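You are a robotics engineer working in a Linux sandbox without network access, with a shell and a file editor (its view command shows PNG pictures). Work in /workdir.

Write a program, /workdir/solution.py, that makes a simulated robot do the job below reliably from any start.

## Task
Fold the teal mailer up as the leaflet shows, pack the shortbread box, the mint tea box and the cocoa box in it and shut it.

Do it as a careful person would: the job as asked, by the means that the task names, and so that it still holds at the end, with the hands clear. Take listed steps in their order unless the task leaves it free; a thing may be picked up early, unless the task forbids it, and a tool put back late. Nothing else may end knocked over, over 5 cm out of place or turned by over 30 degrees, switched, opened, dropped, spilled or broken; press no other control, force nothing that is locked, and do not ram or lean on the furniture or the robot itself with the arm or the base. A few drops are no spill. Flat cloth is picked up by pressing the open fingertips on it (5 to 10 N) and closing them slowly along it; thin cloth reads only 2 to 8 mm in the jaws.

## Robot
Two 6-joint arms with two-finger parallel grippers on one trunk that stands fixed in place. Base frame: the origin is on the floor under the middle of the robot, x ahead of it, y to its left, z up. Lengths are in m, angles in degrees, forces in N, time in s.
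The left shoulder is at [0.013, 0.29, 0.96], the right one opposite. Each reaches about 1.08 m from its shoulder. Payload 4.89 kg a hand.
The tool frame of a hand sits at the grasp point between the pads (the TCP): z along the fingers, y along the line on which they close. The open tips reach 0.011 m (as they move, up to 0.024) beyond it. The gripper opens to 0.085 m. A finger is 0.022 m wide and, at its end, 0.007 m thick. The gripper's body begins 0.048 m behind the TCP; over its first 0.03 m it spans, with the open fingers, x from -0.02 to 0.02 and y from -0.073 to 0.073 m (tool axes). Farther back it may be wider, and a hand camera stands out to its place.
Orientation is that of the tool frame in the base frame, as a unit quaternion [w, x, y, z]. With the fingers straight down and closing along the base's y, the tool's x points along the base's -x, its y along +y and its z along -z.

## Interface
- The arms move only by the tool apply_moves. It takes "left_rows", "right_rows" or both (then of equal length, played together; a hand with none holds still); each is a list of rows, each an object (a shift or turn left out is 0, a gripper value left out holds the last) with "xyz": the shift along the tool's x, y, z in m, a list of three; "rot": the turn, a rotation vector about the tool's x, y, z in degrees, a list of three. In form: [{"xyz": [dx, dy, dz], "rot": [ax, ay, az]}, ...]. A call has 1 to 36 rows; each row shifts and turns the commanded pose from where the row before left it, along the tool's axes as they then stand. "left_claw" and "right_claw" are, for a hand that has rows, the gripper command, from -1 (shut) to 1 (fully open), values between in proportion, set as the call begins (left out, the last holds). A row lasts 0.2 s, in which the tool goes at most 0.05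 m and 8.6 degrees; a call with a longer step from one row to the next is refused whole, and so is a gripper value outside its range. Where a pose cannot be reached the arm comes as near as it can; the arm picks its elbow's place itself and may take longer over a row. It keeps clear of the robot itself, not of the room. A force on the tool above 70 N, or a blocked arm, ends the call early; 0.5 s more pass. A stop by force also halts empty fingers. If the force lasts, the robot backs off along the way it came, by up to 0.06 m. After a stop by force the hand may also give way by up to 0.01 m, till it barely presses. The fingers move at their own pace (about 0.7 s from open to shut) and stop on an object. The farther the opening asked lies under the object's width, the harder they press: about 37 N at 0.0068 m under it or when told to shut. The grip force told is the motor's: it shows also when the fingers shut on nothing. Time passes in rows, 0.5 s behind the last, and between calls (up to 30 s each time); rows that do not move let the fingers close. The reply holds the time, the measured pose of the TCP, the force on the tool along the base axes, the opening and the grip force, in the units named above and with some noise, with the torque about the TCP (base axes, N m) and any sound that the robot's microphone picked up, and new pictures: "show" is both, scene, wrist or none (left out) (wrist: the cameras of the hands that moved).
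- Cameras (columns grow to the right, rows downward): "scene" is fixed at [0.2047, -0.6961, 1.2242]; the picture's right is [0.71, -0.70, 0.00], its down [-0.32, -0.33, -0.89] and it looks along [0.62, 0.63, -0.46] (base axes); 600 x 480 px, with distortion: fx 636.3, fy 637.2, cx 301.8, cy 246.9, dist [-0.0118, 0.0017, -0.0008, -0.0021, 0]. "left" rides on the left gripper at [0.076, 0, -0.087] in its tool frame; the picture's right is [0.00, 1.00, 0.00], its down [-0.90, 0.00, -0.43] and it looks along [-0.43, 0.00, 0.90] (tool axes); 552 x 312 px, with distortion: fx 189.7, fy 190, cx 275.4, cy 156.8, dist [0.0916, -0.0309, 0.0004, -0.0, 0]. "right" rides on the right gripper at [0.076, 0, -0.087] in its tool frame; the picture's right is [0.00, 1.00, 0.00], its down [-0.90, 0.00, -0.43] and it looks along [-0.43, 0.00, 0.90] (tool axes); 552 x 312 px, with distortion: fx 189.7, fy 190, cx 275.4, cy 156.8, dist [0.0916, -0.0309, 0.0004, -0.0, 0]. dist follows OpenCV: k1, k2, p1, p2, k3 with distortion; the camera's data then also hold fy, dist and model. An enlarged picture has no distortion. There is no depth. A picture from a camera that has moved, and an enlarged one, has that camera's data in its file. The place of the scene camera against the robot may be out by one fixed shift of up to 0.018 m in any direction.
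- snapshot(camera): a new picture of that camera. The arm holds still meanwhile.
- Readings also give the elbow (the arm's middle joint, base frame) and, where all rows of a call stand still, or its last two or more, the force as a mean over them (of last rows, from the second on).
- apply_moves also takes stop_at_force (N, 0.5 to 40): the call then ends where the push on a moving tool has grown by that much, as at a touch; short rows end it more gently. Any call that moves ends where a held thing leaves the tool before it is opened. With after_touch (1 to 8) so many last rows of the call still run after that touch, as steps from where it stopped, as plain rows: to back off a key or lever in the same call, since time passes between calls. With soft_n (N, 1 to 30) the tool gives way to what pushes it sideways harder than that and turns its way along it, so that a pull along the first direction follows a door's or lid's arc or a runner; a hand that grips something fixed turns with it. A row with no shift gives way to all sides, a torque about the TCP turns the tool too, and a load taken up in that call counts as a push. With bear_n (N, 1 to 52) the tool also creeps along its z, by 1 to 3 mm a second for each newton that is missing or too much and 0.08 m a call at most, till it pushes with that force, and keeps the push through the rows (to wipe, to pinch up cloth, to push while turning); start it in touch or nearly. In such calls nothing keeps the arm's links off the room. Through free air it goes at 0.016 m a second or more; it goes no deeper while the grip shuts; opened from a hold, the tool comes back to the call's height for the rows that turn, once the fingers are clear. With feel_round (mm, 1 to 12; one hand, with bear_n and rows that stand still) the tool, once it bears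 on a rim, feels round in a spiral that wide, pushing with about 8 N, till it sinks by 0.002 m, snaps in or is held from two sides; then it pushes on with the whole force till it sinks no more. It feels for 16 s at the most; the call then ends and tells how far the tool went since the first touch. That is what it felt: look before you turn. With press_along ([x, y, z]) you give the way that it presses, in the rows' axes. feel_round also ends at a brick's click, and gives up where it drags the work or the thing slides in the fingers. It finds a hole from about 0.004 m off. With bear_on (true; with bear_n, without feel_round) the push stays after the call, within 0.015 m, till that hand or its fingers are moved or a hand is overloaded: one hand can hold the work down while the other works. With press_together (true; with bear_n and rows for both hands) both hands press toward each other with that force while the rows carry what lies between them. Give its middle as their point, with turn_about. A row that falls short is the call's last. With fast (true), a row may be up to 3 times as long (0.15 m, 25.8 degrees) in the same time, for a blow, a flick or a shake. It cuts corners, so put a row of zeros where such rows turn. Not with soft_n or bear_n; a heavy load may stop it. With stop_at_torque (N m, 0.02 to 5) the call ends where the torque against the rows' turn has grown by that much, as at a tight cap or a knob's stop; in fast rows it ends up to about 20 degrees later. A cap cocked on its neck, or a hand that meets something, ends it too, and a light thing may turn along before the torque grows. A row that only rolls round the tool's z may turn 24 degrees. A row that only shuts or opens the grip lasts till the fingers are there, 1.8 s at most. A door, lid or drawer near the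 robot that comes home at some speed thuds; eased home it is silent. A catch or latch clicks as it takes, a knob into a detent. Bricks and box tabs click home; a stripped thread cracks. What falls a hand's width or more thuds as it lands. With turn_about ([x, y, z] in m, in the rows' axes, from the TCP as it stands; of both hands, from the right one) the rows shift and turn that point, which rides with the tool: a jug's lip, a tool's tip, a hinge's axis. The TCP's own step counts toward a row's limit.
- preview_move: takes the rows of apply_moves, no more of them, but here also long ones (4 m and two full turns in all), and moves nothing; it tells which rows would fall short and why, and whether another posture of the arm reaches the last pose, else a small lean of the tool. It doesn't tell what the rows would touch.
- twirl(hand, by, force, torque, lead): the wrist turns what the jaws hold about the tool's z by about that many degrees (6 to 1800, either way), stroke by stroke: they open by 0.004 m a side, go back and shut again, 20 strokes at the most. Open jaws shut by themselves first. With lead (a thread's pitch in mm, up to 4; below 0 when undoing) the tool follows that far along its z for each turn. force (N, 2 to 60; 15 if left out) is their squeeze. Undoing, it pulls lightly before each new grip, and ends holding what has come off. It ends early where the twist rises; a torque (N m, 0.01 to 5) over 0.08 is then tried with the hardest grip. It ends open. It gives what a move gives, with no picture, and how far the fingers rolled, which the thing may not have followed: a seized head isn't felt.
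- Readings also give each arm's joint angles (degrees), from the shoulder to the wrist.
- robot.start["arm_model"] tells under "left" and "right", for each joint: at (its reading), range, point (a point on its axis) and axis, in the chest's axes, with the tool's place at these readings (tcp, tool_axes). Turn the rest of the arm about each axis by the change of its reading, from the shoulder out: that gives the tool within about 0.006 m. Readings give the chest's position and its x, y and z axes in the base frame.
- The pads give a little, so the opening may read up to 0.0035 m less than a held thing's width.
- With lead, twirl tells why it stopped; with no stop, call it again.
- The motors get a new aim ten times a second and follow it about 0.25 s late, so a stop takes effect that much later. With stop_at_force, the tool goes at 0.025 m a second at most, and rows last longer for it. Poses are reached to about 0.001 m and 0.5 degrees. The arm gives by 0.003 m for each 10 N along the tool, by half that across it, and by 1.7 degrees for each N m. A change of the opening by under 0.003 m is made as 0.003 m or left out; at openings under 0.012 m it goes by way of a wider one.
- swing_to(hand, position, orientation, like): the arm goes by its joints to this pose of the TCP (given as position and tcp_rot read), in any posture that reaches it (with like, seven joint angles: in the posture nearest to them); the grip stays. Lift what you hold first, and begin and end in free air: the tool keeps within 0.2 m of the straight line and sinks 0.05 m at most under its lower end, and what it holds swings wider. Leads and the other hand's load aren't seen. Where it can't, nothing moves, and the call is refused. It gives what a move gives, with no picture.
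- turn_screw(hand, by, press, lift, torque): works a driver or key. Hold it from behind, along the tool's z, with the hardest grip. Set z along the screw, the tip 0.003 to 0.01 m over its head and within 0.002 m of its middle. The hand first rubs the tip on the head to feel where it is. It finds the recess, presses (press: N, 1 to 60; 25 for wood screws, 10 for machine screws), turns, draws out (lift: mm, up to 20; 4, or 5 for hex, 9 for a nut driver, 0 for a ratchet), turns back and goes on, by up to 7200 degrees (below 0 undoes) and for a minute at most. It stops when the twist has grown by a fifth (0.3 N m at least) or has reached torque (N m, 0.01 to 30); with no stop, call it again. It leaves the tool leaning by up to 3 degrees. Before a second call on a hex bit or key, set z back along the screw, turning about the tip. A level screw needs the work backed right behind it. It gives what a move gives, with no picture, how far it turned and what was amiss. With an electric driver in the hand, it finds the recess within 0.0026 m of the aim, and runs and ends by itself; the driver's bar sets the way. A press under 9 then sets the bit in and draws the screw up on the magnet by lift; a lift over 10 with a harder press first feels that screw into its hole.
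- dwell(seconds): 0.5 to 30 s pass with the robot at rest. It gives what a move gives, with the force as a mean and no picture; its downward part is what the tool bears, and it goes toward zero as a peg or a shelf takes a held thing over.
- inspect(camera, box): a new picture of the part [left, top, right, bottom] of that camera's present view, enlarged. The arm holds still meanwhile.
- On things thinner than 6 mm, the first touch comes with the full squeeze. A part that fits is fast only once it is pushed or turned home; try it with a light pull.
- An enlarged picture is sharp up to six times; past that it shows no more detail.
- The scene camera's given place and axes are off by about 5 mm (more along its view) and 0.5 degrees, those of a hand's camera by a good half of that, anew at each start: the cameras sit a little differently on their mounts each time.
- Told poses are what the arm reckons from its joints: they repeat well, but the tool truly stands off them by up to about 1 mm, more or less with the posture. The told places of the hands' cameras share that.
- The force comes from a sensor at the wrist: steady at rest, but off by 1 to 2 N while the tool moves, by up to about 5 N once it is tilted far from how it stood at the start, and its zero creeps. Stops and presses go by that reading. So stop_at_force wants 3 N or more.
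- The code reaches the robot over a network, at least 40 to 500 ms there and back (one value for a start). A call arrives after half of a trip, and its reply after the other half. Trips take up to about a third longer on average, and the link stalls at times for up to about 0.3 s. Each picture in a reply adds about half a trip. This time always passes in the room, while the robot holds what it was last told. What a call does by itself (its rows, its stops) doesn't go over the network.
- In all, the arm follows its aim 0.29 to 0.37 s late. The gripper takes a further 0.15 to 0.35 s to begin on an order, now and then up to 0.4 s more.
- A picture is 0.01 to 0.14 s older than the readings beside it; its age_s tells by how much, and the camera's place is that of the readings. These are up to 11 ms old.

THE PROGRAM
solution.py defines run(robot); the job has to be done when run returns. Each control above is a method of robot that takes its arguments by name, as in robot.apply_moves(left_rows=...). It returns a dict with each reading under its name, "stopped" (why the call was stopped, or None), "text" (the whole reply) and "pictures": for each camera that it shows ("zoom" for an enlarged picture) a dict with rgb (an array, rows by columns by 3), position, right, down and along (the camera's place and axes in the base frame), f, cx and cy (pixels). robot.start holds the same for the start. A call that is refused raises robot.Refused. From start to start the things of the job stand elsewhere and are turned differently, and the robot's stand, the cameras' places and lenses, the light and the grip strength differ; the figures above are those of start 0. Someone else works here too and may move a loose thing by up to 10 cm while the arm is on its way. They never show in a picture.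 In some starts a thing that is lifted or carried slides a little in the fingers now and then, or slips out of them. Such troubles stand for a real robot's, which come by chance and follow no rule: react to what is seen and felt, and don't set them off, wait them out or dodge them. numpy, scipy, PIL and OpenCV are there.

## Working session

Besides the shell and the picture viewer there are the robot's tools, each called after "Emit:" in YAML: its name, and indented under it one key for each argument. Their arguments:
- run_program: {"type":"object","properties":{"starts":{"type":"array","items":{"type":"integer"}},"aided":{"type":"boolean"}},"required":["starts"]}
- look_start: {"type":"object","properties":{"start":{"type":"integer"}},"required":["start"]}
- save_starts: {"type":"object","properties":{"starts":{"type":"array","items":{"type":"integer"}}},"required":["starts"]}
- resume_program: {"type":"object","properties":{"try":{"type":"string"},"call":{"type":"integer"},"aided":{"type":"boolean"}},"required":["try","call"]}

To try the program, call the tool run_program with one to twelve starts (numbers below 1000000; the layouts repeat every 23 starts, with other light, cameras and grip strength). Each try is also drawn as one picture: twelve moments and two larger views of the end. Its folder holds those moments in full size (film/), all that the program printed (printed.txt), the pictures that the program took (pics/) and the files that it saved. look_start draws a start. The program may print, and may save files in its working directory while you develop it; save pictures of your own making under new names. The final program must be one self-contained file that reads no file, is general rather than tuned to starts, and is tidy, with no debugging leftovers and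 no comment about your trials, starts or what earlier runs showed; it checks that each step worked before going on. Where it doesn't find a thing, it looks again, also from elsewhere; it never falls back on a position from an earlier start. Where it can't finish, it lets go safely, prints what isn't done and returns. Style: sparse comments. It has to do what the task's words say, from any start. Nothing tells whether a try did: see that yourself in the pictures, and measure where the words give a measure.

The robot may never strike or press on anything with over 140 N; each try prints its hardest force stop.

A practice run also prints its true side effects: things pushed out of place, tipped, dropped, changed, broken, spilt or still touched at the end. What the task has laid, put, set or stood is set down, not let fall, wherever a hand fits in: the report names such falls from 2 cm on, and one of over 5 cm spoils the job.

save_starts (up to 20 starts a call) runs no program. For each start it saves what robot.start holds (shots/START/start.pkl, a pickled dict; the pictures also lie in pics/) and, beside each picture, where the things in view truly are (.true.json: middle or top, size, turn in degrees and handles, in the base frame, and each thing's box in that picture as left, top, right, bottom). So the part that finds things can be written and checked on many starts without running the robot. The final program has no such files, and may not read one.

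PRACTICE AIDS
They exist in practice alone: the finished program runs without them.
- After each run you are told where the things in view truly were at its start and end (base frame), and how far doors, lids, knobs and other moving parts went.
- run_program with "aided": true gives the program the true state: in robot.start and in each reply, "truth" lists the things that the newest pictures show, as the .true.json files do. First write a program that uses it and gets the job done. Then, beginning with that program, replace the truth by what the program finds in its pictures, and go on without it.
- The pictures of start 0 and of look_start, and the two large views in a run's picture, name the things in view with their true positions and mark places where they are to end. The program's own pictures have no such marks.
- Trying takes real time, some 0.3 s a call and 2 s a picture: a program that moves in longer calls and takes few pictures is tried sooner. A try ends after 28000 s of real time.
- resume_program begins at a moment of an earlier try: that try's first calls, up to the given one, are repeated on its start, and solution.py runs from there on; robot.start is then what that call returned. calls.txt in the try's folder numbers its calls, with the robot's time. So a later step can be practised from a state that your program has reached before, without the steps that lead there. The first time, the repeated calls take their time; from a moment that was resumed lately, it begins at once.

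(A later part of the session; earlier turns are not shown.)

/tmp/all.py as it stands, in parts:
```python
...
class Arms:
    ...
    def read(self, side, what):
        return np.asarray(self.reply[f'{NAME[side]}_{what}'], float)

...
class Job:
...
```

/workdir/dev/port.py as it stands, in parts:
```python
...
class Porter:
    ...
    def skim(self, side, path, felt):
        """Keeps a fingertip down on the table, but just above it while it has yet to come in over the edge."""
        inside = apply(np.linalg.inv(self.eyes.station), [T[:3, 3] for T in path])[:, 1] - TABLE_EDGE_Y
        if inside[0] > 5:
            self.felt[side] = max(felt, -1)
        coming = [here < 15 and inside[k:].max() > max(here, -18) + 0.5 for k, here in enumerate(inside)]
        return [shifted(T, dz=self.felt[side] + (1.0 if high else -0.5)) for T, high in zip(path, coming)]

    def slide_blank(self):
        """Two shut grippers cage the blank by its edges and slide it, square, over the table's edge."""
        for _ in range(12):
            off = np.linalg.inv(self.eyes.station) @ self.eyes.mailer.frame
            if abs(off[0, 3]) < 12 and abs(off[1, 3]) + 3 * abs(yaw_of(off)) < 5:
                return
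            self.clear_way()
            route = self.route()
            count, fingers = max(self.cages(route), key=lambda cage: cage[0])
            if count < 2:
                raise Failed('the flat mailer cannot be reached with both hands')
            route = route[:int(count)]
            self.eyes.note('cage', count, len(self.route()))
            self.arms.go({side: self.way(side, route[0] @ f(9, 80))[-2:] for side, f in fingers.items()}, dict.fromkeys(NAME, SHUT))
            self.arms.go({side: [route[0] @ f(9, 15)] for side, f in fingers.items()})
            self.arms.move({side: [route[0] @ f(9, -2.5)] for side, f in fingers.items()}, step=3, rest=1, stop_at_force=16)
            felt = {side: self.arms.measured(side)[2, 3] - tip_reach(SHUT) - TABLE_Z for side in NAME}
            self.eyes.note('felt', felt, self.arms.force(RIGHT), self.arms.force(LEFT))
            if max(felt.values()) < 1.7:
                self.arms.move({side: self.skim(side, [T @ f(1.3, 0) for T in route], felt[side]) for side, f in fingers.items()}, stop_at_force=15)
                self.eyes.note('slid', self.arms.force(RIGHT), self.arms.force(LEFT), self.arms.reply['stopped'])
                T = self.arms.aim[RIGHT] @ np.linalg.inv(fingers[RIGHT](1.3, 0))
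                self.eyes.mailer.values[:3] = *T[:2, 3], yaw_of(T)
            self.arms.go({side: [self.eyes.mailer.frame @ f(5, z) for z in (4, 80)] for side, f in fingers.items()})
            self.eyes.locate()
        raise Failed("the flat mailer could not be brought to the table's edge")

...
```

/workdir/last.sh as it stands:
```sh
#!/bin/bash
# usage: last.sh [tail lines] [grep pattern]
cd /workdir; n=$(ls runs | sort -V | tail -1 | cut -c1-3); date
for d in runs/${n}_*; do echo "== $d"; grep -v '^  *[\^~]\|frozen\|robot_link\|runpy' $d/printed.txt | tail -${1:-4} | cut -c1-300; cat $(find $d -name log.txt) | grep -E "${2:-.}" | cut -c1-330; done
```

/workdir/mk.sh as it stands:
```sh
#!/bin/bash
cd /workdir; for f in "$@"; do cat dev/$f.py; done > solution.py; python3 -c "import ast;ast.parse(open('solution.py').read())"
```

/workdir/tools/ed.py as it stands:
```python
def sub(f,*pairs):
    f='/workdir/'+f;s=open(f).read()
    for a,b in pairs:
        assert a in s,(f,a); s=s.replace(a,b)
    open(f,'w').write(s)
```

Emit:
resume_program:
  try: "046_start4"
  call: 43
  aided: true

```text
start 4: the program ran to its end; ended at 132 s after 21 calls; force stops 0; side effects: none; picture: runs/047_start4/film.png
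truly, at the start (base frame, m): teal mailer middle [0.864, -0.104, 0.741], turned 127.0 degrees; shortbread box middle [0.666, -0.47, 0.755], turned 80.0 degrees; teal mailer inside top [0.861, -0.107, 0.743], turned 127.0 degrees; mint tea box middle [0.907, 0.116, 0.758], turned -88.0 degrees; cocoa box middle [0.867, -0.406, 0.757], turned 103.0 degrees; teal mailer right inner wall middle [0.751, 0.046, 0.742], turned to 0.0 degrees (shut 90.0, open 0.0); teal mailer right wall top middle [0.77, 0.02, 0.742], turned to 0.0 degrees (shut 90.0, open 0.0); teal mailer right outer wall middle [0.79, -0.006, 0.742], turned to 0.0 degrees (shut 90.0, open 0.0); teal mailer right back ear middle [0.725, -0.064, 0.741], turned to 0.0 degrees (shut 90.0, open 0.0); teal mailer right lid wing middle [0.661, -0.128, 0.742], turned to 0.0 degrees (shut 90.0, open 0.0); teal mailer right front ear middle [0.864, 0.041, 0.741], turned to -0.0 degrees (shut 90.0, open 0.0); teal mailer back wall middle [0.794, -0.158, 0.741], turned to -0.0 degrees (shut 90.0, open 0.0); teal mailer tuck flap middle [0.658, -0.26, 0.741], turned to 0.0 degrees (shut 90.0, open 0.0); teal mailer lid middle [0.724, -0.21, 0.741], turned to -0.0 degrees (shut 90.0, open 0.0); teal mailer front wall middle [0.935, -0.051, 0.741], turned to 0.0 degrees (shut 90.0, open 0.0); teal mailer left lid wing middle [0.786, -0.293, 0.741], turned to 0.0 degrees (shut 90.0, open 0.0)
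truly, at the end (base frame, m): teal mailer middle [0.688, 0.007, 0.742], turned 167.0 degrees; shortbread box middle [0.666, -0.47, 0.755], turned 80.0 degrees; teal mailer inside top [0.687, 0.003, 0.743], turned 167.0 degrees; mint tea box middle [0.882, 0.381, 0.758], turned -88.0 degrees; cocoa box middle [0.864, -0.46, 0.757], turned 103.0 degrees; teal mailer right front ear middle [0.594, 0.118, 0.742], turned to 0.0 degrees (shut 90.0, open 0.0); teal mailer left lid wing middle [0.749, -0.189, 0.742], turned to 0.0 degrees (shut 90.0, open 0.0); teal mailer right wall top middle [0.536, 0.042, 0.741], turned to 0.0 degrees (shut 90.0, open 0.0); teal mailer right outer wall middle [0.568, 0.034, 0.742], turned to -0.0 degrees (shut 90.0, open 0.0); teal mailer right inner wall middle [0.504, 0.049, 0.741], turned to 0.0 degrees (shut 90.0, open 0.0); teal mailer tuck flap middle [0.63, -0.245, 0.742], turned to 0.0 degrees (shut 90.0, open 0.0); teal mailer lid middle [0.649, -0.164, 0.742], turned to 0.0 degrees (shut 90.0, open 0.0); teal mailer left back ear middle [0.781, -0.104, 0.742], turned to 0.0 degrees (shut 90.0, open 0.0); teal mailer front wall middle [0.708, 0.093, 0.742], turned to 0.0 degrees (shut 90.0, open 0.0); teal mailer right back ear middle [0.555, -0.052, 0.742], turned to 0.0 degrees (shut 90.0, open 0.0); teal mailer back wall middle [0.668, -0.08, 0.742], turned to -0.0 degrees (shut 90.0, open 0.0)
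truly, parts that move: teal mailer right inner wall turns from 90 (shut) to 0 (open) degrees: 0 at the start, 0 to 0 on the way, 0 at the end; teal mailer right wall top turns from 90 (shut) to 0 (open) degrees: 0 at the start, 0 to 0 on the way, 0 at the end; teal mailer right outer wall turns from 90 (shut) to 0 (open) degrees: 0 at the start, 0 to 0 on the way, -0 at the end; teal mailer right back ear turns from 90 (shut) to 0 (open) degrees: 0 at the start, 0 to 0 on the way, 0 at the end; teal mailer right lid wing turns from 90 (shut) to 0 (open) degrees: 0 at the start, 0 to 0 on the way, 0 at the end; teal mailer right front ear turns from 90 (shut) to 0 (open) degrees: -0 at the start, -0 to -0 on the way, 0 at the end; teal mailer back wall turns from 90 (shut) to 0 (open) degrees: -0 at the start, -0 to -0 on the way, -0 at the end; teal mailer tuck flap turns from 90 (shut) to 0 (open) degrees: 0 at the start, 0 to 0 on the way, 0 at the end
```

```bash
cd /workdir && ./last.sh 2 . | cut -c1-200; ls runs/047_start4/pics | tail -30 | tr '\n' ' '
```

```text
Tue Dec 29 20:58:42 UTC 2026
== runs/047_start4
 100.0 locate      [718.1, -9.2, 132.3] err [0.1, -1.2, 0.3] 0.98
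27.25 {-1: (array([152., -71.]), np.float64(-89.99999999999999)), 1: (array([-88., 239.]), np.float64(1.4033418597069752e-14))}
{1: 0.0, -1: -0.4} [-0.8 -1.1  5.8] [-2.3  0.5  7.2]
0 [ 1. -1.] -0.3 | [ 601. -237.] z-0.5 err[ 0.3 -1.4  0.5] F[-0. -4.  7.] | [669. 153.] z-0.9 err[-0.2  0.2  0.8] F[-0.  2.  2.] 
1 [-3. -1.] -0.3 | [ 598. -235.] z-0.5 err[ 1.4 -1.5  0.5] F[ 3. -4.  6.] | [666. 156.] z-0.9 err[ 0.5 -0.7  0.8] F[ 1. -1.  3.] 
2 [-3.  2.] -1.3 | [ 608. -239.] z-0.5 err[-1.7  0.4  0.5] F[-5.  1.  8.] | [655. 155.] z-0.9 err[-0.2 -0.2  0.8] F[1. 1. 2.] 
3 [-3.  2.] -1.3 | [ 618. -242.] z-0.5 err[-1.3  0.1  0.6] F[-5.  1.  9.] | [645. 154.] z-0.9 err[0.1 0.1 0.9] F[1. 1. 3.] 
4 [-2.  2.] -1.3 | [ 629. -245.] z-0.5 err[-1.8  0.3  0.4] F[-5.  1. 10.] | [635. 152.] z-0.9 err[-0.8 -0.4  0.7] F[2. 1. 3.] 
5 [-2.  2.] -1.3 | [ 640. -247.] z-0.5 err[-1.3  0.1  0.4] F[-5.  0.  9.] | [625. 149.] z-0.9 err[-1.  -0.   0.8] F[2. 1. 3.] 
6 [-2.  1.] -1.3 | [ 651. -249.] z-0.5 err[-1.2  0.   0.5] F[-5. -1. 10.] | [615. 146.] z-0.9 err[-0.3  0.6  0.8] F[2. 0. 3.] 
7 [-2.  2.] -1.3 | [ 662. -250.] z-0.5 err[-1.5 -0.2  0.3] F[-4.  1.  9.] | [606. 142.] z-0.9 err[-0.5  0.2  0.7] F[0. 1. 2.] 
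8 [-2.  2.] -1.3 | [ 673. -251.] z-0.5 err[-1.3 -0.8  0.3] F[-5. -0. 10.] | [596. 138.] z-0.9 err[-0.6 -0.3  0.6] F[2. 2. 3.] 
9 [-2.  2.] -1.3 | [ 684. -251.] z-0.5 err[-1.5 -1.2  0.3] F[-5. -2.  9.] | [587. 134.] z-0.9 err[-0.5  0.5  0.8] F[1. 1. 3.] 
10 [-2.  2.] -1.2 | [ 695. -250.] z-0.5 err[-1.2 -1.   0.3] F[-6. -1. 11.] | [578. 129.] z-0.9 err[-0.6  0.1  0.8] F[1. 2. 3.] 
11 [-1.  2.] -1.2 | [ 705. -249.] z-0.5 err[-1.  -1.3  0.3] F[-5. -2.  9.] | [569. 124.] z-0.9 err[-0.4  0.3  0.7] F[1. 2. 3.] 
12 [-1.  2.] -1.2 | [ 716. -247.] z-0.5 err[-1.3 -1.6  0.4] F[-5. -3. 10.] | [561. 118.] z-0.9 err[-0.9 -0.2 -0.6] F[0. 1. 0.] 
13 [-0.  2.] -1.2 | [ 727. -245.] z-0.5 err[-1.2 -1.6  0.3] F[-5. -2.  9.] | [553. 111.] z-0.9 err[-0.6 -0.3  0.2] F[-0.  1. -0.] 
DONE
076_right.json 076_right.png 077_left.json 077_left.png 077_right.json 077_right.png 078_left.json 078_left.png 078_right.json 078_right.png 079_left.json 079_left.png 079_right.json 079_right.png 081_left.json 081_left.png 081_right.json 081_right.png 082_left.json 082_left.png 082_right.json 082_right.png 083_left.json 083_left.png 083_right.json 083_right.png 084_left.json 084_left.png 084_right.json 084_right.png 
```

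```bash
cd /workdir && cat > /tmp/e.py <<'EOF'
exec(open('tools/ed.py').read())
sub('dev/port.py',
("Keeps a fingertip down on the table, but just above it while it has yet to come in over the edge.", "Keeps a fingertip just off the table, where it would chatter, and a little higher while it has yet to come in over the edge."),
("(1.0 if high else -0.5)", "(1.1 if high else 0.6)"),
("for side, f in fingers.items()}, stop_at_force=15)", "for side, f in fingers.items()}, stop_at_force=22)"),
("        for _ in range(12):\n            off", "        for _ in range(15):\n            off"))
EOF
python3 /tmp/e.py; cat > dev/t10.py <<'EOF'
_steps = Job.steps
Job.steps = lambda self: _steps(self)[:2]
EOF
./mk.sh core shape see eyes port fold shut job dbg t7 t10
```

```text
(no output)
```

Emit:
run_program:
  starts: [4,9,13,16,17,18]
  aided: true

```text
start 4: the program ran to its end; ended at 132 s after 54 calls; force stops 0; side effects: none; picture: runs/048_start4/film.png
truly, at the start (base frame, m): teal mailer middle [0.864, -0.104, 0.741], turned 127.0 degrees; shortbread box middle [0.666, -0.47, 0.755], turned 80.0 degrees; teal mailer inside top [0.861, -0.107, 0.743], turned 127.0 degrees; mint tea box middle [0.907, 0.116, 0.758], turned -88.0 degrees; cocoa box middle [0.867, -0.406, 0.757], turned 103.0 degrees; teal mailer right inner wall middle [0.751, 0.046, 0.742], turned to 0.0 degrees (shut 90.0, open 0.0); teal mailer right wall top middle [0.77, 0.02, 0.742], turned to 0.0 degrees (shut 90.0, open 0.0); teal mailer right outer wall middle [0.79, -0.006, 0.742], turned to 0.0 degrees (shut 90.0, open 0.0); teal mailer right back ear middle [0.725, -0.064, 0.741], turned to 0.0 degrees (shut 90.0, open 0.0); teal mailer right lid wing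 middle [0.661, -0.128, 0.742], turned to 0.0 degrees (shut 90.0, open 0.0); teal mailer right front ear middle [0.864, 0.041, 0.741], turned to -0.0 degrees (shut 90.0, open 0.0); teal mailer back wall middle [0.794, -0.158, 0.741], turned to -0.0 degrees (shut 90.0, open 0.0); teal mailer tuck flap middle [0.658, -0.26, 0.741], turned to 0.0 degrees (shut 90.0, open 0.0); teal mailer lid middle [0.724, -0.21, 0.741], turned to -0.0 degrees (shut 90.0, open 0.0); teal mailer front wall middle [0.935, -0.051, 0.741], turned to 0.0 degrees (shut 90.0, open 0.0); teal mailer left lid wing middle [0.786, -0.293, 0.741], turned to 0.0 degrees (shut 90.0, open 0.0)
truly, at the end (base frame, m): teal mailer middle [0.604, -0.039, 0.742], turned -90.0 degrees; shortbread box middle [0.666, -0.47, 0.755], turned 80.0 degrees; teal mailer inside top [0.608, -0.039, 0.743], turned -90.0 degrees; mint tea box middle [0.881, 0.381, 0.758], turned -88.0 degrees; cocoa box middle [0.864, -0.46, 0.757], turned 103.0 degrees; teal mailer left front ear middle [0.516, 0.076, 0.741], turned to -0.1 degrees (shut 90.0, open 0.0); teal mailer right front ear middle [0.517, -0.156, 0.741], turned to -0.1 degrees (shut 90.0, open 0.0); teal mailer left outer wall middle [0.603, 0.084, 0.742], turned to -0.0 degrees (shut 90.0, open 0.0); teal mailer right outer wall middle [0.605, -0.162, 0.742], turned to 0.0 degrees (shut 90.0, open 0.0); teal mailer left wall top middle [0.602, 0.116, 0.742], turned to 0.0 degrees (shut 90.0, open 0.0); teal mailer right wall top middle [0.605, -0.195, 0.742], turned to 0.0 degrees (shut 90.0, open 0.0); teal mailer left inner wall middle [0.602, 0.149, 0.742], turned to 0.0 degrees (shut 90.0, open 0.0); teal mailer right inner wall middle [0.605, -0.228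, 0.742], turned to 0.0 degrees (shut 90.0, open 0.0); teal mailer front wall middle [0.515, -0.04, 0.741], turned to -0.1 degrees (shut 90.0, open 0.0); teal mailer left back ear middle [0.69, 0.077, 0.742], turned to 0.0 degrees (shut 90.0, open 0.0); teal mailer right back ear middle [0.692, -0.155, 0.742], turned to 0.1 degrees (shut 90.0, open 0.0)
truly, parts that move: teal mailer right inner wall turns from 90 (shut) to 0 (open) degrees: 0 at the start, 0 to 0 on the way, 0 at the end; teal mailer right wall top turns from 90 (shut) to 0 (open) degrees: 0 at the start, 0 to 0 on the way, 0 at the end; teal mailer right outer wall turns from 90 (shut) to 0 (open) degrees: 0 at the start, -0.2 to 0 on the way, 0 at the end; teal mailer right back ear turns from 90 (shut) to 0 (open) degrees: 0 at the start, 0 to 0.1 on the way, 0.1 at the end; teal mailer right lid wing turns from 90 (shut) to 0 (open) degrees: 0 at the start, 0 to 0 on the way, 0 at the end; teal mailer right front ear turns from 90 (shut) to 0 (open) degrees: -0 at the start, -0.1 to -0 on the way, -0.1 at the end; teal mailer back wall turns from 90 (shut) to 0 (open) degrees: -0 at the start, -0 to -0 on the way, -0 at the end; teal mailer tuck flap turns from 90 (shut) to 0 (open) degrees: 0 at the start, 0 to 0 on the way, 0 at the end
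The mailer is folded, packed and shut.

start 9: the program ran to its end; ended at 110 s after 53 calls; force stops 0; side effects: none; picture: runs/048_start9/film.png
truly, at the start (base frame, m): teal mailer middle [0.735, -0.183, 0.741], turned 107.0 degrees; shortbread box middle [0.722, -0.429, 0.755], turned 161.0 degrees; teal mailer inside top [0.732, -0.184, 0.743], turned 107.0 degrees; mint tea box middle [0.846, 0.077, 0.758], turned -36.0 degrees; cocoa box middle [0.951, -0.381, 0.757], turned 152.0 degrees; teal mailer left lid wing middle [0.597, -0.333, 0.741], turned to 0.0 degrees (shut 90.0, open 0.0); teal mailer left back ear middle [0.686, -0.319, 0.741], turned to 0.0 degrees (shut 90.0, open 0.0); teal mailer lid middle [0.568, -0.234, 0.741], turned to -0.0 degrees (shut 90.0, open 0.0); teal mailer tuck flap middle [0.488, -0.258, 0.741], turned to -0.0 degrees (shut 90.0, open 0.0); teal mailer back wall middle [0.651, -0.208, 0.741], turned to -0.0 degrees (shut 90.0, open 0.0); teal mailer left wall top middle [0.781, -0.332, 0.741], turned to 0.0 degrees (shut 90.0, open 0.0); teal mailer left outer wall middle [0.771, -0.3, 0.741], turned to -0.0 degrees (shut 90.0, open 0.0); teal mailer left inner wall middle [0.79, -0.363, 0.741], turned to 0.0 degrees (shut 90.0, open 0.0); teal mailer right inner wall middle [0.681, -0.002, 0.741], turned to 0.0 degrees (shut 90.0, open 0.0); teal mailer right lid wing middle [0.536, -0.135, 0.741], turned to 0.0 degrees (shut 90.0, open 0.0); teal mailer right wall top middle [0.69, -0.033, 0.741], turned to 0.0 degrees (shut 90.0, open 0.0)
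truly, at the end (base frame, m): teal mailer middle [0.914, -0.038, 0.742], turned 125.0 degrees; shortbread box middle [0.686, -0.46, 0.755], turned 162.0 degrees; teal mailer inside top [0.911, -0.041, 0.743], turned 125.0 degrees; mint tea box middle [0.842, 0.379, 0.758], turned -37.0 degrees; cocoa box middle [0.885, -0.46, 0.757], turned 152.0 degrees
truly, parts that move: teal mailer left lid wing turns from 90 (shut) to 0 (open) degrees: 0 at the start, 0 to 0.1 on the way, 0.1 at the end; teal mailer left back ear turns from 90 (shut) to 0 (open) degrees: 0 at the start, 0 to 0 on the way, 0 at the end; teal mailer lid turns from 90 (shut) to 0 (open) degrees: -0 at the start, -0 to -0 on the way, 0 at the end; teal mailer tuck flap turns from 90 (shut) to 0 (open) degrees: -0 at the start, -0 to -0 on the way, 0 at the end; teal mailer back wall turns from 90 (shut) to 0 (open) degrees: -0 at the start, -0 to -0 on the way, -0 at the end; teal mailer left wall top turns from 90 (shut) to 0 (open) degrees: 0 at the start, 0 to 0 on the way, -0 at the end; teal mailer left outer wall turns from 90 (shut) to 0 (open) degrees: -0 at the start, -0 to -0 on the way, 0 at the end; teal mailer left inner wall turns from 90 (shut) to 0 (open) degrees: 0 at the start, 0 to 0 on the way, -0 at the end
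Stopped: the mailer was not found where and how it should be. Not done: bring the flat mailer to the table's edge

start 13: the program ran to its end; ended at 141 s after 57 calls; force stops 0; side effects: none; picture: runs/048_start13/film.png
truly, at the start (base frame, m): teal mailer middle [0.84, -0.057, 0.741], turned 89.0 degrees; shortbread box middle [0.925, -0.351, 0.755], turned 73.0 degrees; teal mailer inside top [0.836, -0.057, 0.743], turned 89.0 degrees; mint tea box middle [1.001, 0.193, 0.758], turned -64.0 degrees; cocoa box middle [0.665, -0.282, 0.757], turned -165.0 degrees; teal mailer right lid wing middle [0.665, 0.05, 0.741], turned to 0.0 degrees (shut 90.0, open 0.0); teal mailer right back ear middle [0.755, 0.06, 0.741], turned to 0.0 degrees (shut 90.0, open 0.0); teal mailer tuck flap middle [0.581, -0.053, 0.741], turned to -0.0 degrees (shut 90.0, open 0.0); teal mailer lid middle [0.665, -0.054, 0.741], turned to -0.0 degrees (shut 90.0, open 0.0); teal mailer back wall middle [0.751, -0.056, 0.741], turned to -0.0 degrees (shut 90.0, open 0.0); teal mailer right wall top middle [0.843, 0.099, 0.741], turned to 0.0 degrees (shut 90.0, open 0.0); teal mailer left lid wing middle [0.662, -0.158, 0.741], turned to 0.0 degrees (shut 90.0, open 0.0); teal mailer right inner wall middle [0.844, 0.131, 0.741], turned to 0.0 degrees (shut 90.0, open 0.0); teal mailer right outer wall middle [0.842, 0.066, 0.741], turned to -0.0 degrees (shut 90.0, open 0.0); teal mailer left back ear middle [0.751, -0.172, 0.741], turned to 0.0 degrees (shut 90.0, open 0.0); teal mailer right front ear middle [0.929, 0.057, 0.741], turned to -0.0 degrees (shut 90.0, open 0.0)
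truly, at the end (base frame, m): teal mailer middle [0.604, -0.035, 0.742], turned -91.0 degrees; shortbread box middle [0.884, -0.459, 0.755], turned 73.0 degrees; teal mailer inside top [0.608, -0.035, 0.743], turned -91.0 degrees; mint tea box middle [0.884, 0.379, 0.758], turned -19.0 degrees; cocoa box middle [0.662, -0.46, 0.757], turned -164.0 degrees; teal mailer right front ear middle [0.514, -0.149, 0.742], turned to 0.1 degrees (shut 90.0, open 0.0); teal mailer left front ear middle [0.519, 0.083, 0.742], turned to 0.0 degrees (shut 90.0, open 0.0); teal mailer right outer wall middle [0.601, -0.158, 0.742], turned to -0.0 degrees (shut 90.0, open 0.0); teal mailer right wall top middle [0.601, -0.191, 0.742], turned to 0.1 degrees (shut 90.0, open 0.0); teal mailer left outer wall middle [0.606, 0.088, 0.742], turned to 0.2 degrees (shut 90.0, open 0.0); teal mailer right inner wall middle [0.6, -0.223, 0.742], turned to -0.0 degrees (shut 90.0, open 0.0); teal mailer left wall top middle [0.607, 0.121, 0.742], turned to -0.3 degrees (shut 90.0, open 0.0); teal mailer left inner wall middle [0.607, 0.153, 0.742], turned to -0.1 degrees (shut 90.0, open 0.0); teal mailer front wall middle [0.515, -0.033, 0.741], turned to 0.0 degrees (shut 90.0, open 0.0); teal mailer right back ear middle [0.689, -0.153, 0.742], turned to 0.0 degrees (shut 90.0, open 0.0); teal mailer left back ear middle [0.693, 0.079, 0.742], turned to 0.0 degrees (shut 90.0, open 0.0)
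truly, parts that move: teal mailer right lid wing turns from 90 (shut) to 0 (open) degrees: 0 at the start, 0 to 0 on the way, 0 at the end; teal mailer right back ear turns from 90 (shut) to 0 (open) degrees: 0 at the start, 0 to 0 on the way, 0 at the end; teal mailer tuck flap turns from 90 (shut) to 0 (open) degrees: -0 at the start, -0 to -0 on the way, 0 at the end; teal mailer lid turns from 90 (shut) to 0 (open) degrees: -0 at the start, -0 to 0.1 on the way, 0 at the end; teal mailer back wall turns from 90 (shut) to 0 (open) degrees: -0 at the start, -0 to 0.4 on the way, -0 at the end; teal mailer right wall top turns from 90 (shut) to 0 (open) degrees: 0 at the start, 0 to 0.1 on the way, 0.1 at the end; teal mailer left lid wing turns from 90 (shut) to 0 (open) degrees: 0 at the start, 0 to 0 on the way, 0 at the end; teal mailer right inner wall turns from 90 (shut) to 0 (open) degrees: 0 at the start, 0 to 0 on the way, -0 at the end
The mailer is folded, packed and shut.

start 16: the program ran to its end; ended at 103 s after 45 calls; force stops 0; side effects: none; picture: runs/048_start16/film.png
truly, at the start (base frame, m): teal mailer middle [0.746, -0.184, 0.741], turned 36.0 degrees; shortbread box middle [0.782, -0.44, 0.755], turned 122.0 degrees; teal mailer inside top [0.744, -0.181, 0.743], turned 36.0 degrees; mint tea box middle [0.914, 0.12, 0.758], turned -88.0 degrees; cocoa box middle [0.968, -0.314, 0.757], turned 21.0 degrees; teal mailer right lid wing middle [0.725, 0.019, 0.741], turned to 0.0 degrees (shut 90.0, open 0.0); teal mailer tuck flap middle [0.592, 0.024, 0.741], turned to -0.0 degrees (shut 90.0, open 0.0); teal mailer lid middle [0.642, -0.043, 0.741], turned to -0.0 degrees (shut 90.0, open 0.0); teal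 mailer right back ear middle [0.788, -0.045, 0.741], turned to 0.0 degrees (shut 90.0, open 0.0); teal mailer left inner wall middle [0.594, -0.296, 0.741], turned to 0.0 degrees (shut 90.0, open 0.0); teal mailer left front ear middle [0.704, -0.323, 0.741], turned to -0.0 degrees (shut 90.0, open 0.0); teal mailer left wall top middle [0.62, -0.277, 0.741], turned to 0.0 degrees (shut 90.0, open 0.0); teal mailer back wall middle [0.693, -0.113, 0.741], turned to -0.0 degrees (shut 90.0, open 0.0); teal mailer left outer wall middle [0.647, -0.257, 0.741], turned to -0.0 degrees (shut 90.0, open 0.0); teal mailer left lid wing middle [0.558, -0.104, 0.741], turned to 0.0 degrees (shut 90.0, open 0.0); teal mailer right outer wall middle [0.845, -0.111, 0.741], turned to -0.0 degrees (shut 90.0, open 0.0)
truly, at the end (base frame, m): teal mailer middle [0.607, -0.041, 0.742], turned -89.0 degrees; shortbread box middle [0.782, -0.44, 0.755], turned 122.0 degrees; teal mailer inside top [0.611, -0.041, 0.743], turned -89.0 degrees; mint tea box middle [0.884, 0.379, 0.758], turned -88.0 degrees; cocoa box middle [0.884, -0.54, 0.757], turned 21.0 degrees; teal mailer right front ear middle [0.521, -0.158, 0.741], turned to 0.1 degrees (shut 90.0, open 0.0); teal mailer left front ear middle [0.518, 0.074, 0.741], turned to -0.1 degrees (shut 90.0, open 0.0); teal mailer right outer wall middle [0.608, -0.164, 0.742], turned to 0.0 degrees (shut 90.0, open 0.0); teal mailer left outer wall middle [0.605, 0.082, 0.742], turned to -0.0 degrees (shut 90.0, open 0.0); teal mailer left wall top middle [0.605, 0.115, 0.742], turned to 0.0 degrees (shut 90.0, open 0.0); teal mailer right wall top middle [0.609, -0.197, 0.742], turned to 0.0 degrees (shut 90.0, open 0.0);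 teal mailer left inner wall middle [0.604, 0.147, 0.742], turned to 0.0 degrees (shut 90.0, open 0.0); teal mailer right inner wall middle [0.609, -0.229, 0.742], turned to 0.0 degrees (shut 90.0, open 0.0); teal mailer front wall middle [0.519, -0.042, 0.741], turned to -0.1 degrees (shut 90.0, open 0.0); teal mailer left back ear middle [0.693, 0.076, 0.742], turned to 0.1 degrees (shut 90.0, open 0.0); teal mailer right back ear middle [0.696, -0.156, 0.742], turned to 0.1 degrees (shut 90.0, open 0.0)
truly, parts that move: teal mailer right lid wing turns from 90 (shut) to 0 (open) degrees: 0 at the start, 0 to 0 on the way, 0 at the end; teal mailer tuck flap turns from 90 (shut) to 0 (open) degrees: -0 at the start, -0 to -0 on the way, 0 at the end; teal mailer lid turns from 90 (shut) to 0 (open) degrees: -0 at the start, -0 to 0.1 on the way, 0.1 at the end; teal mailer right back ear turns from 90 (shut) to 0 (open) degrees: 0 at the start, 0 to 0.1 on the way, 0.1 at the end; teal mailer left inner wall turns from 90 (shut) to 0 (open) degrees: 0 at the start, 0 to 0 on the way, 0 at the end; teal mailer left front ear turns from 90 (shut) to 0 (open) degrees: -0 at the start, -0.1 to -0 on the way, -0.1 at the end; teal mailer left wall top turns from 90 (shut) to 0 (open) degrees: 0 at the start, 0 to 0 on the way, 0 at the end; teal mailer back wall turns from 90 (shut) to 0 (open) degrees: -0 at the start, -0.2 to -0 on the way, -0 at the end
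The mailer is folded, packed and shut.

start 17: the program ran to its end; ended at 126 s after 63 calls; force stops 0; side effects: none; picture: runs/048_start17/film.png
truly, at the start (base frame, m): teal mailer middle [0.8, -0.004, 0.741], turned 146.0 degrees; shortbread box middle [0.927, -0.258, 0.755], turned 99.0 degrees; teal mailer inside top [0.798, -0.007, 0.743], turned 146.0 degrees; mint tea box middle [0.896, 0.199, 0.758], turned 1.0 degrees; cocoa box middle [0.798, -0.326, 0.757], turned -37.0 degrees; teal mailer tuck flap middle [0.657, -0.22, 0.741], turned to -0.0 degrees (shut 90.0, open 0.0); teal mailer lid middle [0.703, -0.15, 0.741], turned to -0.0 degrees (shut 90.0, open 0.0); teal mailer right lid wing middle [0.616, -0.094, 0.741], turned to 0.0 degrees (shut 90.0, open 0.0); teal mailer left lid wing middle [0.789, -0.208, 0.741], turned to 0.0 degrees (shut 90.0, open 0.0); teal mailer right inner wall middle [0.643, 0.1, 0.741], turned to 0.0 degrees (shut 90.0, open 0.0); teal mailer right wall top middle [0.67, 0.082, 0.741], turned to 0.0 degrees (shut 90.0, open 0.0); teal mailer right outer wall middle [0.697, 0.064, 0.741], turned to -0.0 degrees (shut 90.0, open 0.0); teal mailer right front ear middle [0.751, 0.133, 0.741], turned to -0.0 degrees (shut 90.0, open 0.0); teal mailer back wall middle [0.751, -0.078, 0.741], turned to -0.0 degrees (shut 90.0, open 0.0); teal mailer right back ear middle [0.655, -0.012, 0.741], turned to 0.0 degrees (shut 90.0, open 0.0); teal mailer left back ear middle [0.848, -0.141, 0.741], turned to 0.0 degrees (shut 90.0, open 0.0)
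truly, at the end (base frame, m): teal mailer middle [0.606, -0.04, 0.742], turned -90.0 degrees; shortbread box middle [0.884, -0.583, 0.755], turned 100.0 degrees; teal mailer inside top [0.61, -0.04, 0.743], turned -90.0 degrees; mint tea box middle [0.885, 0.379, 0.758], turned 1.0 degrees; cocoa box middle [0.804, -0.461, 0.757], turned -37.0 degrees; teal mailer right front ear middle [0.52, -0.157, 0.741], turned to -0.0 degrees (shut 90.0, open 0.0); teal mailer left front ear middle [0.518, 0.075, 0.74], turned to -1.5 degrees (shut 90.0, open 0.0); teal mailer left outer wall middle [0.605, 0.083, 0.742], turned to -0.0 degrees (shut 90.0, open 0.0); teal mailer left wall top middle [0.605, 0.116, 0.742], turned to 0.0 degrees (shut 90.0, open 0.0); teal mailer right outer wall middle [0.607, -0.163, 0.742], turned to 0.0 degrees (shut 90.0, open 0.0); teal mailer right wall top middle [0.607, -0.196, 0.742], turned to 0.0 degrees (shut 90.0, open 0.0); teal mailer left inner wall middle [0.605, 0.148, 0.742], turned to 0.0 degrees (shut 90.0, open 0.0); teal mailer right inner wall middle [0.607, -0.228, 0.742], turned to 0.0 degrees (shut 90.0, open 0.0); teal mailer front wall middle [0.518, -0.041, 0.741], turned to -1.5 degrees (shut 90.0, open 0.0); teal mailer left back ear middle [0.692, 0.077, 0.742], turned to 0.0 degrees (shut 90.0, open 0.0); teal mailer right back ear middle [0.694, -0.155, 0.742], turned to 0.1 degrees (shut 90.0, open 0.0)
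truly, parts that move: teal mailer tuck flap turns from 90 (shut) to 0 (open) degrees: -0 at the start, -0 to -0 on the way, 0 at the end; teal mailer lid turns from 90 (shut) to 0 (open) degrees: -0 at the start, -0 to -0 on the way, 0 at the end; teal mailer right lid wing turns from 90 (shut) to 0 (open) degrees: 0 at the start, 0 to 0 on the way, 0 at the end; teal mailer left lid wing turns from 90 (shut) to 0 (open) degrees: 0 at the start, 0 to 0 on the way, 0 at the end; teal mailer right inner wall turns from 90 (shut) to 0 (open) degrees: 0 at the start, 0 to 0 on the way, 0 at the end; teal mailer right wall top turns from 90 (shut) to 0 (open) degrees: 0 at the start, 0 to 0 on the way, 0 at the end; teal mailer right outer wall turns from 90 (shut) to 0 (open) degrees: -0 at the start, -0.2 to -0 on the way, 0 at the end; teal mailer right front ear turns from 90 (shut) to 0 (open) degrees: -0 at the start, -0 to -0 on the way, -0 at the end
The mailer is folded, packed and shut.

start 18: the program ran to its end; ended at 111 s after 47 calls; force stops 0; side effects: none; picture: runs/048_start18/film.png
truly, at the start (base frame, m): teal mailer middle [0.736, -0.063, 0.741], turned -65.0 degrees; shortbread box middle [1.002, -0.323, 0.755], turned 83.0 degrees; teal mailer inside top [0.74, -0.062, 0.743], turned -65.0 degrees; mint tea box middle [0.978, 0.244, 0.758], turned -76.0 degrees; cocoa box middle [0.828, -0.35, 0.757], turned 100.0 degrees; teal mailer right front ear middle [0.706, -0.205, 0.741], turned to -0.0 degrees (shut 90.0, open 0.0); teal mailer right inner wall middle [0.815, -0.234, 0.741], turned to 0.0 degrees (shut 90.0, open 0.0); teal mailer right wall top middle [0.801, -0.205, 0.741], turned to 0.0 degrees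 (shut 90.0, open 0.0); teal mailer right outer wall middle [0.788, -0.175, 0.741], turned to -0.0 degrees (shut 90.0, open 0.0); teal mailer front wall middle [0.656, -0.1, 0.741], turned to 0.0 degrees (shut 90.0, open 0.0); teal mailer left inner wall middle [0.657, 0.107, 0.741], turned to 0.0 degrees (shut 90.0, open 0.0); teal mailer left wall top middle [0.671, 0.078, 0.741], turned to 0.0 degrees (shut 90.0, open 0.0); teal mailer left front ear middle [0.608, 0.005, 0.741], turned to -0.0 degrees (shut 90.0, open 0.0); teal mailer left outer wall middle [0.685, 0.048, 0.741], turned to -0.0 degrees (shut 90.0, open 0.0); teal mailer left back ear middle [0.767, 0.078, 0.741], turned to 0.0 degrees (shut 90.0, open 0.0); teal mailer right back ear middle [0.864, -0.132, 0.741], turned to 0.0 degrees (shut 90.0, open 0.0)
truly, at the end (base frame, m): teal mailer middle [0.603, -0.044, 0.742], turned -89.0 degrees; shortbread box middle [0.686, -0.461, 0.755], turned 83.0 degrees; teal mailer inside top [0.607, -0.044, 0.743], turned -89.0 degrees; mint tea box middle [0.885, 0.377, 0.758], turned -77.0 degrees; cocoa box middle [0.824, -0.46, 0.757], turned 100.0 degrees; teal mailer right front ear middle [0.518, -0.162, 0.741], turned to 0.0 degrees (shut 90.0, open 0.0); teal mailer left front ear middle [0.513, 0.07, 0.741], turned to 0.1 degrees (shut 90.0, open 0.0); teal mailer left outer wall middle [0.6, 0.079, 0.742], turned to 0.1 degrees (shut 90.0, open 0.0); teal mailer left wall top middle [0.6, 0.112, 0.742], turned to 0.1 degrees (shut 90.0, open 0.0); teal mailer right outer wall middle [0.605, -0.167, 0.742], turned to -0.0 degrees (shut 90.0, open 0.0); teal mailer right wall top middle [0.606, -0.2, 0.742], turned to 0.0 degrees (shut 90.0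, open 0.0); teal mailer left inner wall middle [0.599, 0.144, 0.742], turned to -0.0 degrees (shut 90.0, open 0.0); teal mailer right inner wall middle [0.607, -0.232, 0.742], turned to 0.0 degrees (shut 90.0, open 0.0); teal mailer front wall middle [0.515, -0.046, 0.741], turned to -0.0 degrees (shut 90.0, open 0.0); teal mailer left back ear middle [0.688, 0.074, 0.742], turned to 0.0 degrees (shut 90.0, open 0.0); teal mailer right back ear middle [0.692, -0.158, 0.742], turned to 0.0 degrees (shut 90.0, open 0.0)
truly, parts that move: teal mailer right front ear turns from 90 (shut) to 0 (open) degrees: -0 at the start, -0 to -0 on the way, 0 at the end; teal mailer right inner wall turns from 90 (shut) to 0 (open) degrees: 0 at the start, 0 to 0 on the way, 0 at the end; teal mailer right wall top turns from 90 (shut) to 0 (open) degrees: 0 at the start, 0 to 0 on the way, 0 at the end; teal mailer right outer wall turns from 90 (shut) to 0 (open) degrees: -0 at the start, -0 to -0 on the way, -0 at the end; teal mailer front wall turns from 90 (shut) to 0 (open) degrees: 0 at the start, 0 to 0 on the way, -0 at the end; teal mailer left inner wall turns from 90 (shut) to 0 (open) degrees: 0 at the start, 0 to 0 on the way, -0 at the end; teal mailer left wall top turns from 90 (shut) to 0 (open) degrees: 0 at the start, 0 to 0.1 on the way, 0.1 at the end; teal mailer left front ear turns from 90 (shut) to 0 (open) degrees: -0 at the start, -0 to 0.1 on the way, 0.1 at the end
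The mailer is folded, packed and shut.
```

```bash
cd /workdir; for d in runs/048_*; do echo "== $d"; grep -E "cage|felt|slid|locate" $d/log.txt | sed 's/: the force on the tool changed.*//; s/err.*//' | awk '{ $1=""; printf "%s", $0 } /locate/{print ""}' | cut -c1-230; done
```

```text
== runs/048_start13
 cage 50.25 74 felt {1: 0.8, -1: -0.2} [-1.8, -0.5, 6.3] [-1.2, 0.8, 5.4] slid [-0.3, -0.7, 0.2] [-2.5, 2.7, 5.2] None locate [621.9, -82.1, -19.6]
 locate [671.9, -84.4, 11.9]
 cage 40.0 40 felt {1: 0.6, -1: -2.1} [-2.1, -0.4, 6.2] [-0.3, 0.5, -0.6] slid [0.3, 0.1, -0.1] [0.2, -0.2, -0.9] None locate [604.8, -35.6, -91.0]
== runs/048_start16
 cage 32.25 57 felt {1: -0.2, -1: -0.2} [-0.8, -0.1, 5.0] [-1.1, 0.9, 6.3] slid [-0.1, -0.4, -0.5] [-2.0, 2.7, 7.0] None locate [658.8, -70.5, -19.5]
 cage 30.5 30 felt {1: -0.2, -1: -2.5} [-2.6, -0.8, 8.4] [-0.3, 0.1, 0.1] slid [0.0, -1.2, -0.3] [0.8, 1.2, 0.3] None locate [606.3, -41.1, -89.4]
== runs/048_start17
 cage 29.25 54 felt {1: 0.2, -1: 0.4} [0.0, -0.1, 4.0] [-1.3, 1.2, 7.1] slid [-2.3, -2.6, 6.2] [-0.3, 0.9, -0.2] None locate [661.3, 2.2, -159.1]
 cage 29.5 29 felt {1: -0.8, -1: 0.3} [0.3, 0.3, 0.3] [-2.0, 0.6, 6.6] slid [0.2, 0.0, 0.3] [0.1, 0.6, 0.4] None locate [617.7, -34.9, -94.9]
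 cage 3.75 3 felt {1: -2.3, -1: 0.3} [-0.3, -0.1, 0.5] [-2.0, 1.2, 7.3] slid [0.1, 0.4, -0.2] [0.2, 0.4, 0.0] None locate [605.1, -39.4, -89.6]
== runs/048_start18
 cage 22.75 22 felt {1: -0.3, -1: 0.1} [-0.4, -1.2, 2.8] [-3.2, 2.1, 7.6] slid [2.6, -2.1, 4.0] [-1.2, 1.7, 0.6] None locate [603.2, -45.0, -89.0]
== runs/048_start4
 cage 43.25 67 felt {1: -0.3, -1: -0.4} [-1.9, -0.2, 5.1] [-0.9, 0.4, 4.2] slid [-2.6, -2.4, 6.0] [-0.4, 0.7, -0.2] None locate [659.0, 7.0, -154.5]
 cage 27.5 27 felt {1: -2.4, -1: -0.3} [0.8, -0.5, 0.0] [-2.1, 1.0, 5.8] slid [1.1, -1.4, 0.1] [-0.3, 1.8, 0.1] None locate [607.0, -39.7, -90.7]
 cage 2.75 2 felt {1: -2.8, -1: -0.3} [0.5, -0.2, 0.2] [-1.8, 0.0, 6.3] slid [0.4, -0.4, -0.1] [-0.6, -0.1, 0.0] None locate [603.5, -40.4, -89.5]
== runs/048_start9
 cage 49.25 73 felt {1: -2.7, -1: -0.7} [-0.5, 0.4, 0.0] [-1.4, 0.7, 4.4] slid [-2.9, -2.9, 6.9] [0.3, 0.1, 0.3] None locate [672.8, 16.7, -152.3]
 locate [800.1, -49.0, -116.3]
 locate [674.0, 15.3, -152.4]
 locate [802.4, -46.1, -114.9]
```

```bash
cd /workdir && ls && wc -l dev/*.py && cat mk.sh && cat final.py && cat last.sh
```

```text
dev
final.py
last.sh
mk.sh
old
pics
runs
shots
solution.py
start0
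sur
tools
v
    1 dev/cal.py
  218 dev/core.py
  100 dev/dbg.py
   20 dev/drop.py
  120 dev/eyes.py
  194 dev/fold.py
  166 dev/job.py
  302 dev/port.py
  229 dev/see.py
  122 dev/shape.py
  101 dev/shut.py
   11 dev/t1.py
    2 dev/t10.py
    8 dev/t2.py
   15 dev/t3.py
    5 dev/t4.py
   33 dev/t5.py
   22 dev/t6.py
    7 dev/t7.py
    9 dev/t8.py
   12 dev/t9.py
 1697 total
#!/bin/bash
cd /workdir; for f in "$@"; do cat dev/$f.py; done > solution.py; python3 -c "import ast;ast.parse(open('solution.py').read())"
"""builds the clean solution.py from dev/"""
import re,ast
s=''.join(open(f'/workdir/dev/{f}.py').read() for f in 'core shape see eyes port fold shut job'.split())
s=s.replace("except Failed as problem:\n            self.eyes.note('PROBLEM', problem)","except Failed:")
s=''.join(l for l in s.splitlines(True) if not re.match(r'\s*(self\.(eyes\.)?note\(|box\.quality =|slippage\.match =)',l))
s=re.sub(r'\n{4,}','\n\n\n',s); s=re.sub(r'\n{3,}(    (# -|def ))',r'\n\n\1',s)
s=re.sub(r'\n{2,}(# -{10,} [a-z ]+)\n{2,}',r'\n\n\n\1\n\n',s)
ast.parse(s); assert 'note' not in s; open('/workdir/solution.py','w').write(s); print(len(s.splitlines()),'lines')
#!/bin/bash
# usage: last.sh [tail lines] [grep pattern]
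cd /workdir; n=$(ls runs | sort -V | tail -1 | cut -c1-3); date
for d in runs/${n}_*; do echo "== $d"; grep -v '^  *[\^~]\|frozen\|robot_link\|runpy' $d/printed.txt | tail -${1:-4} | cut -c1-300; cat $(find $d -name log.txt) | grep -E "${2:-.}" | cut -c1-330; done
```

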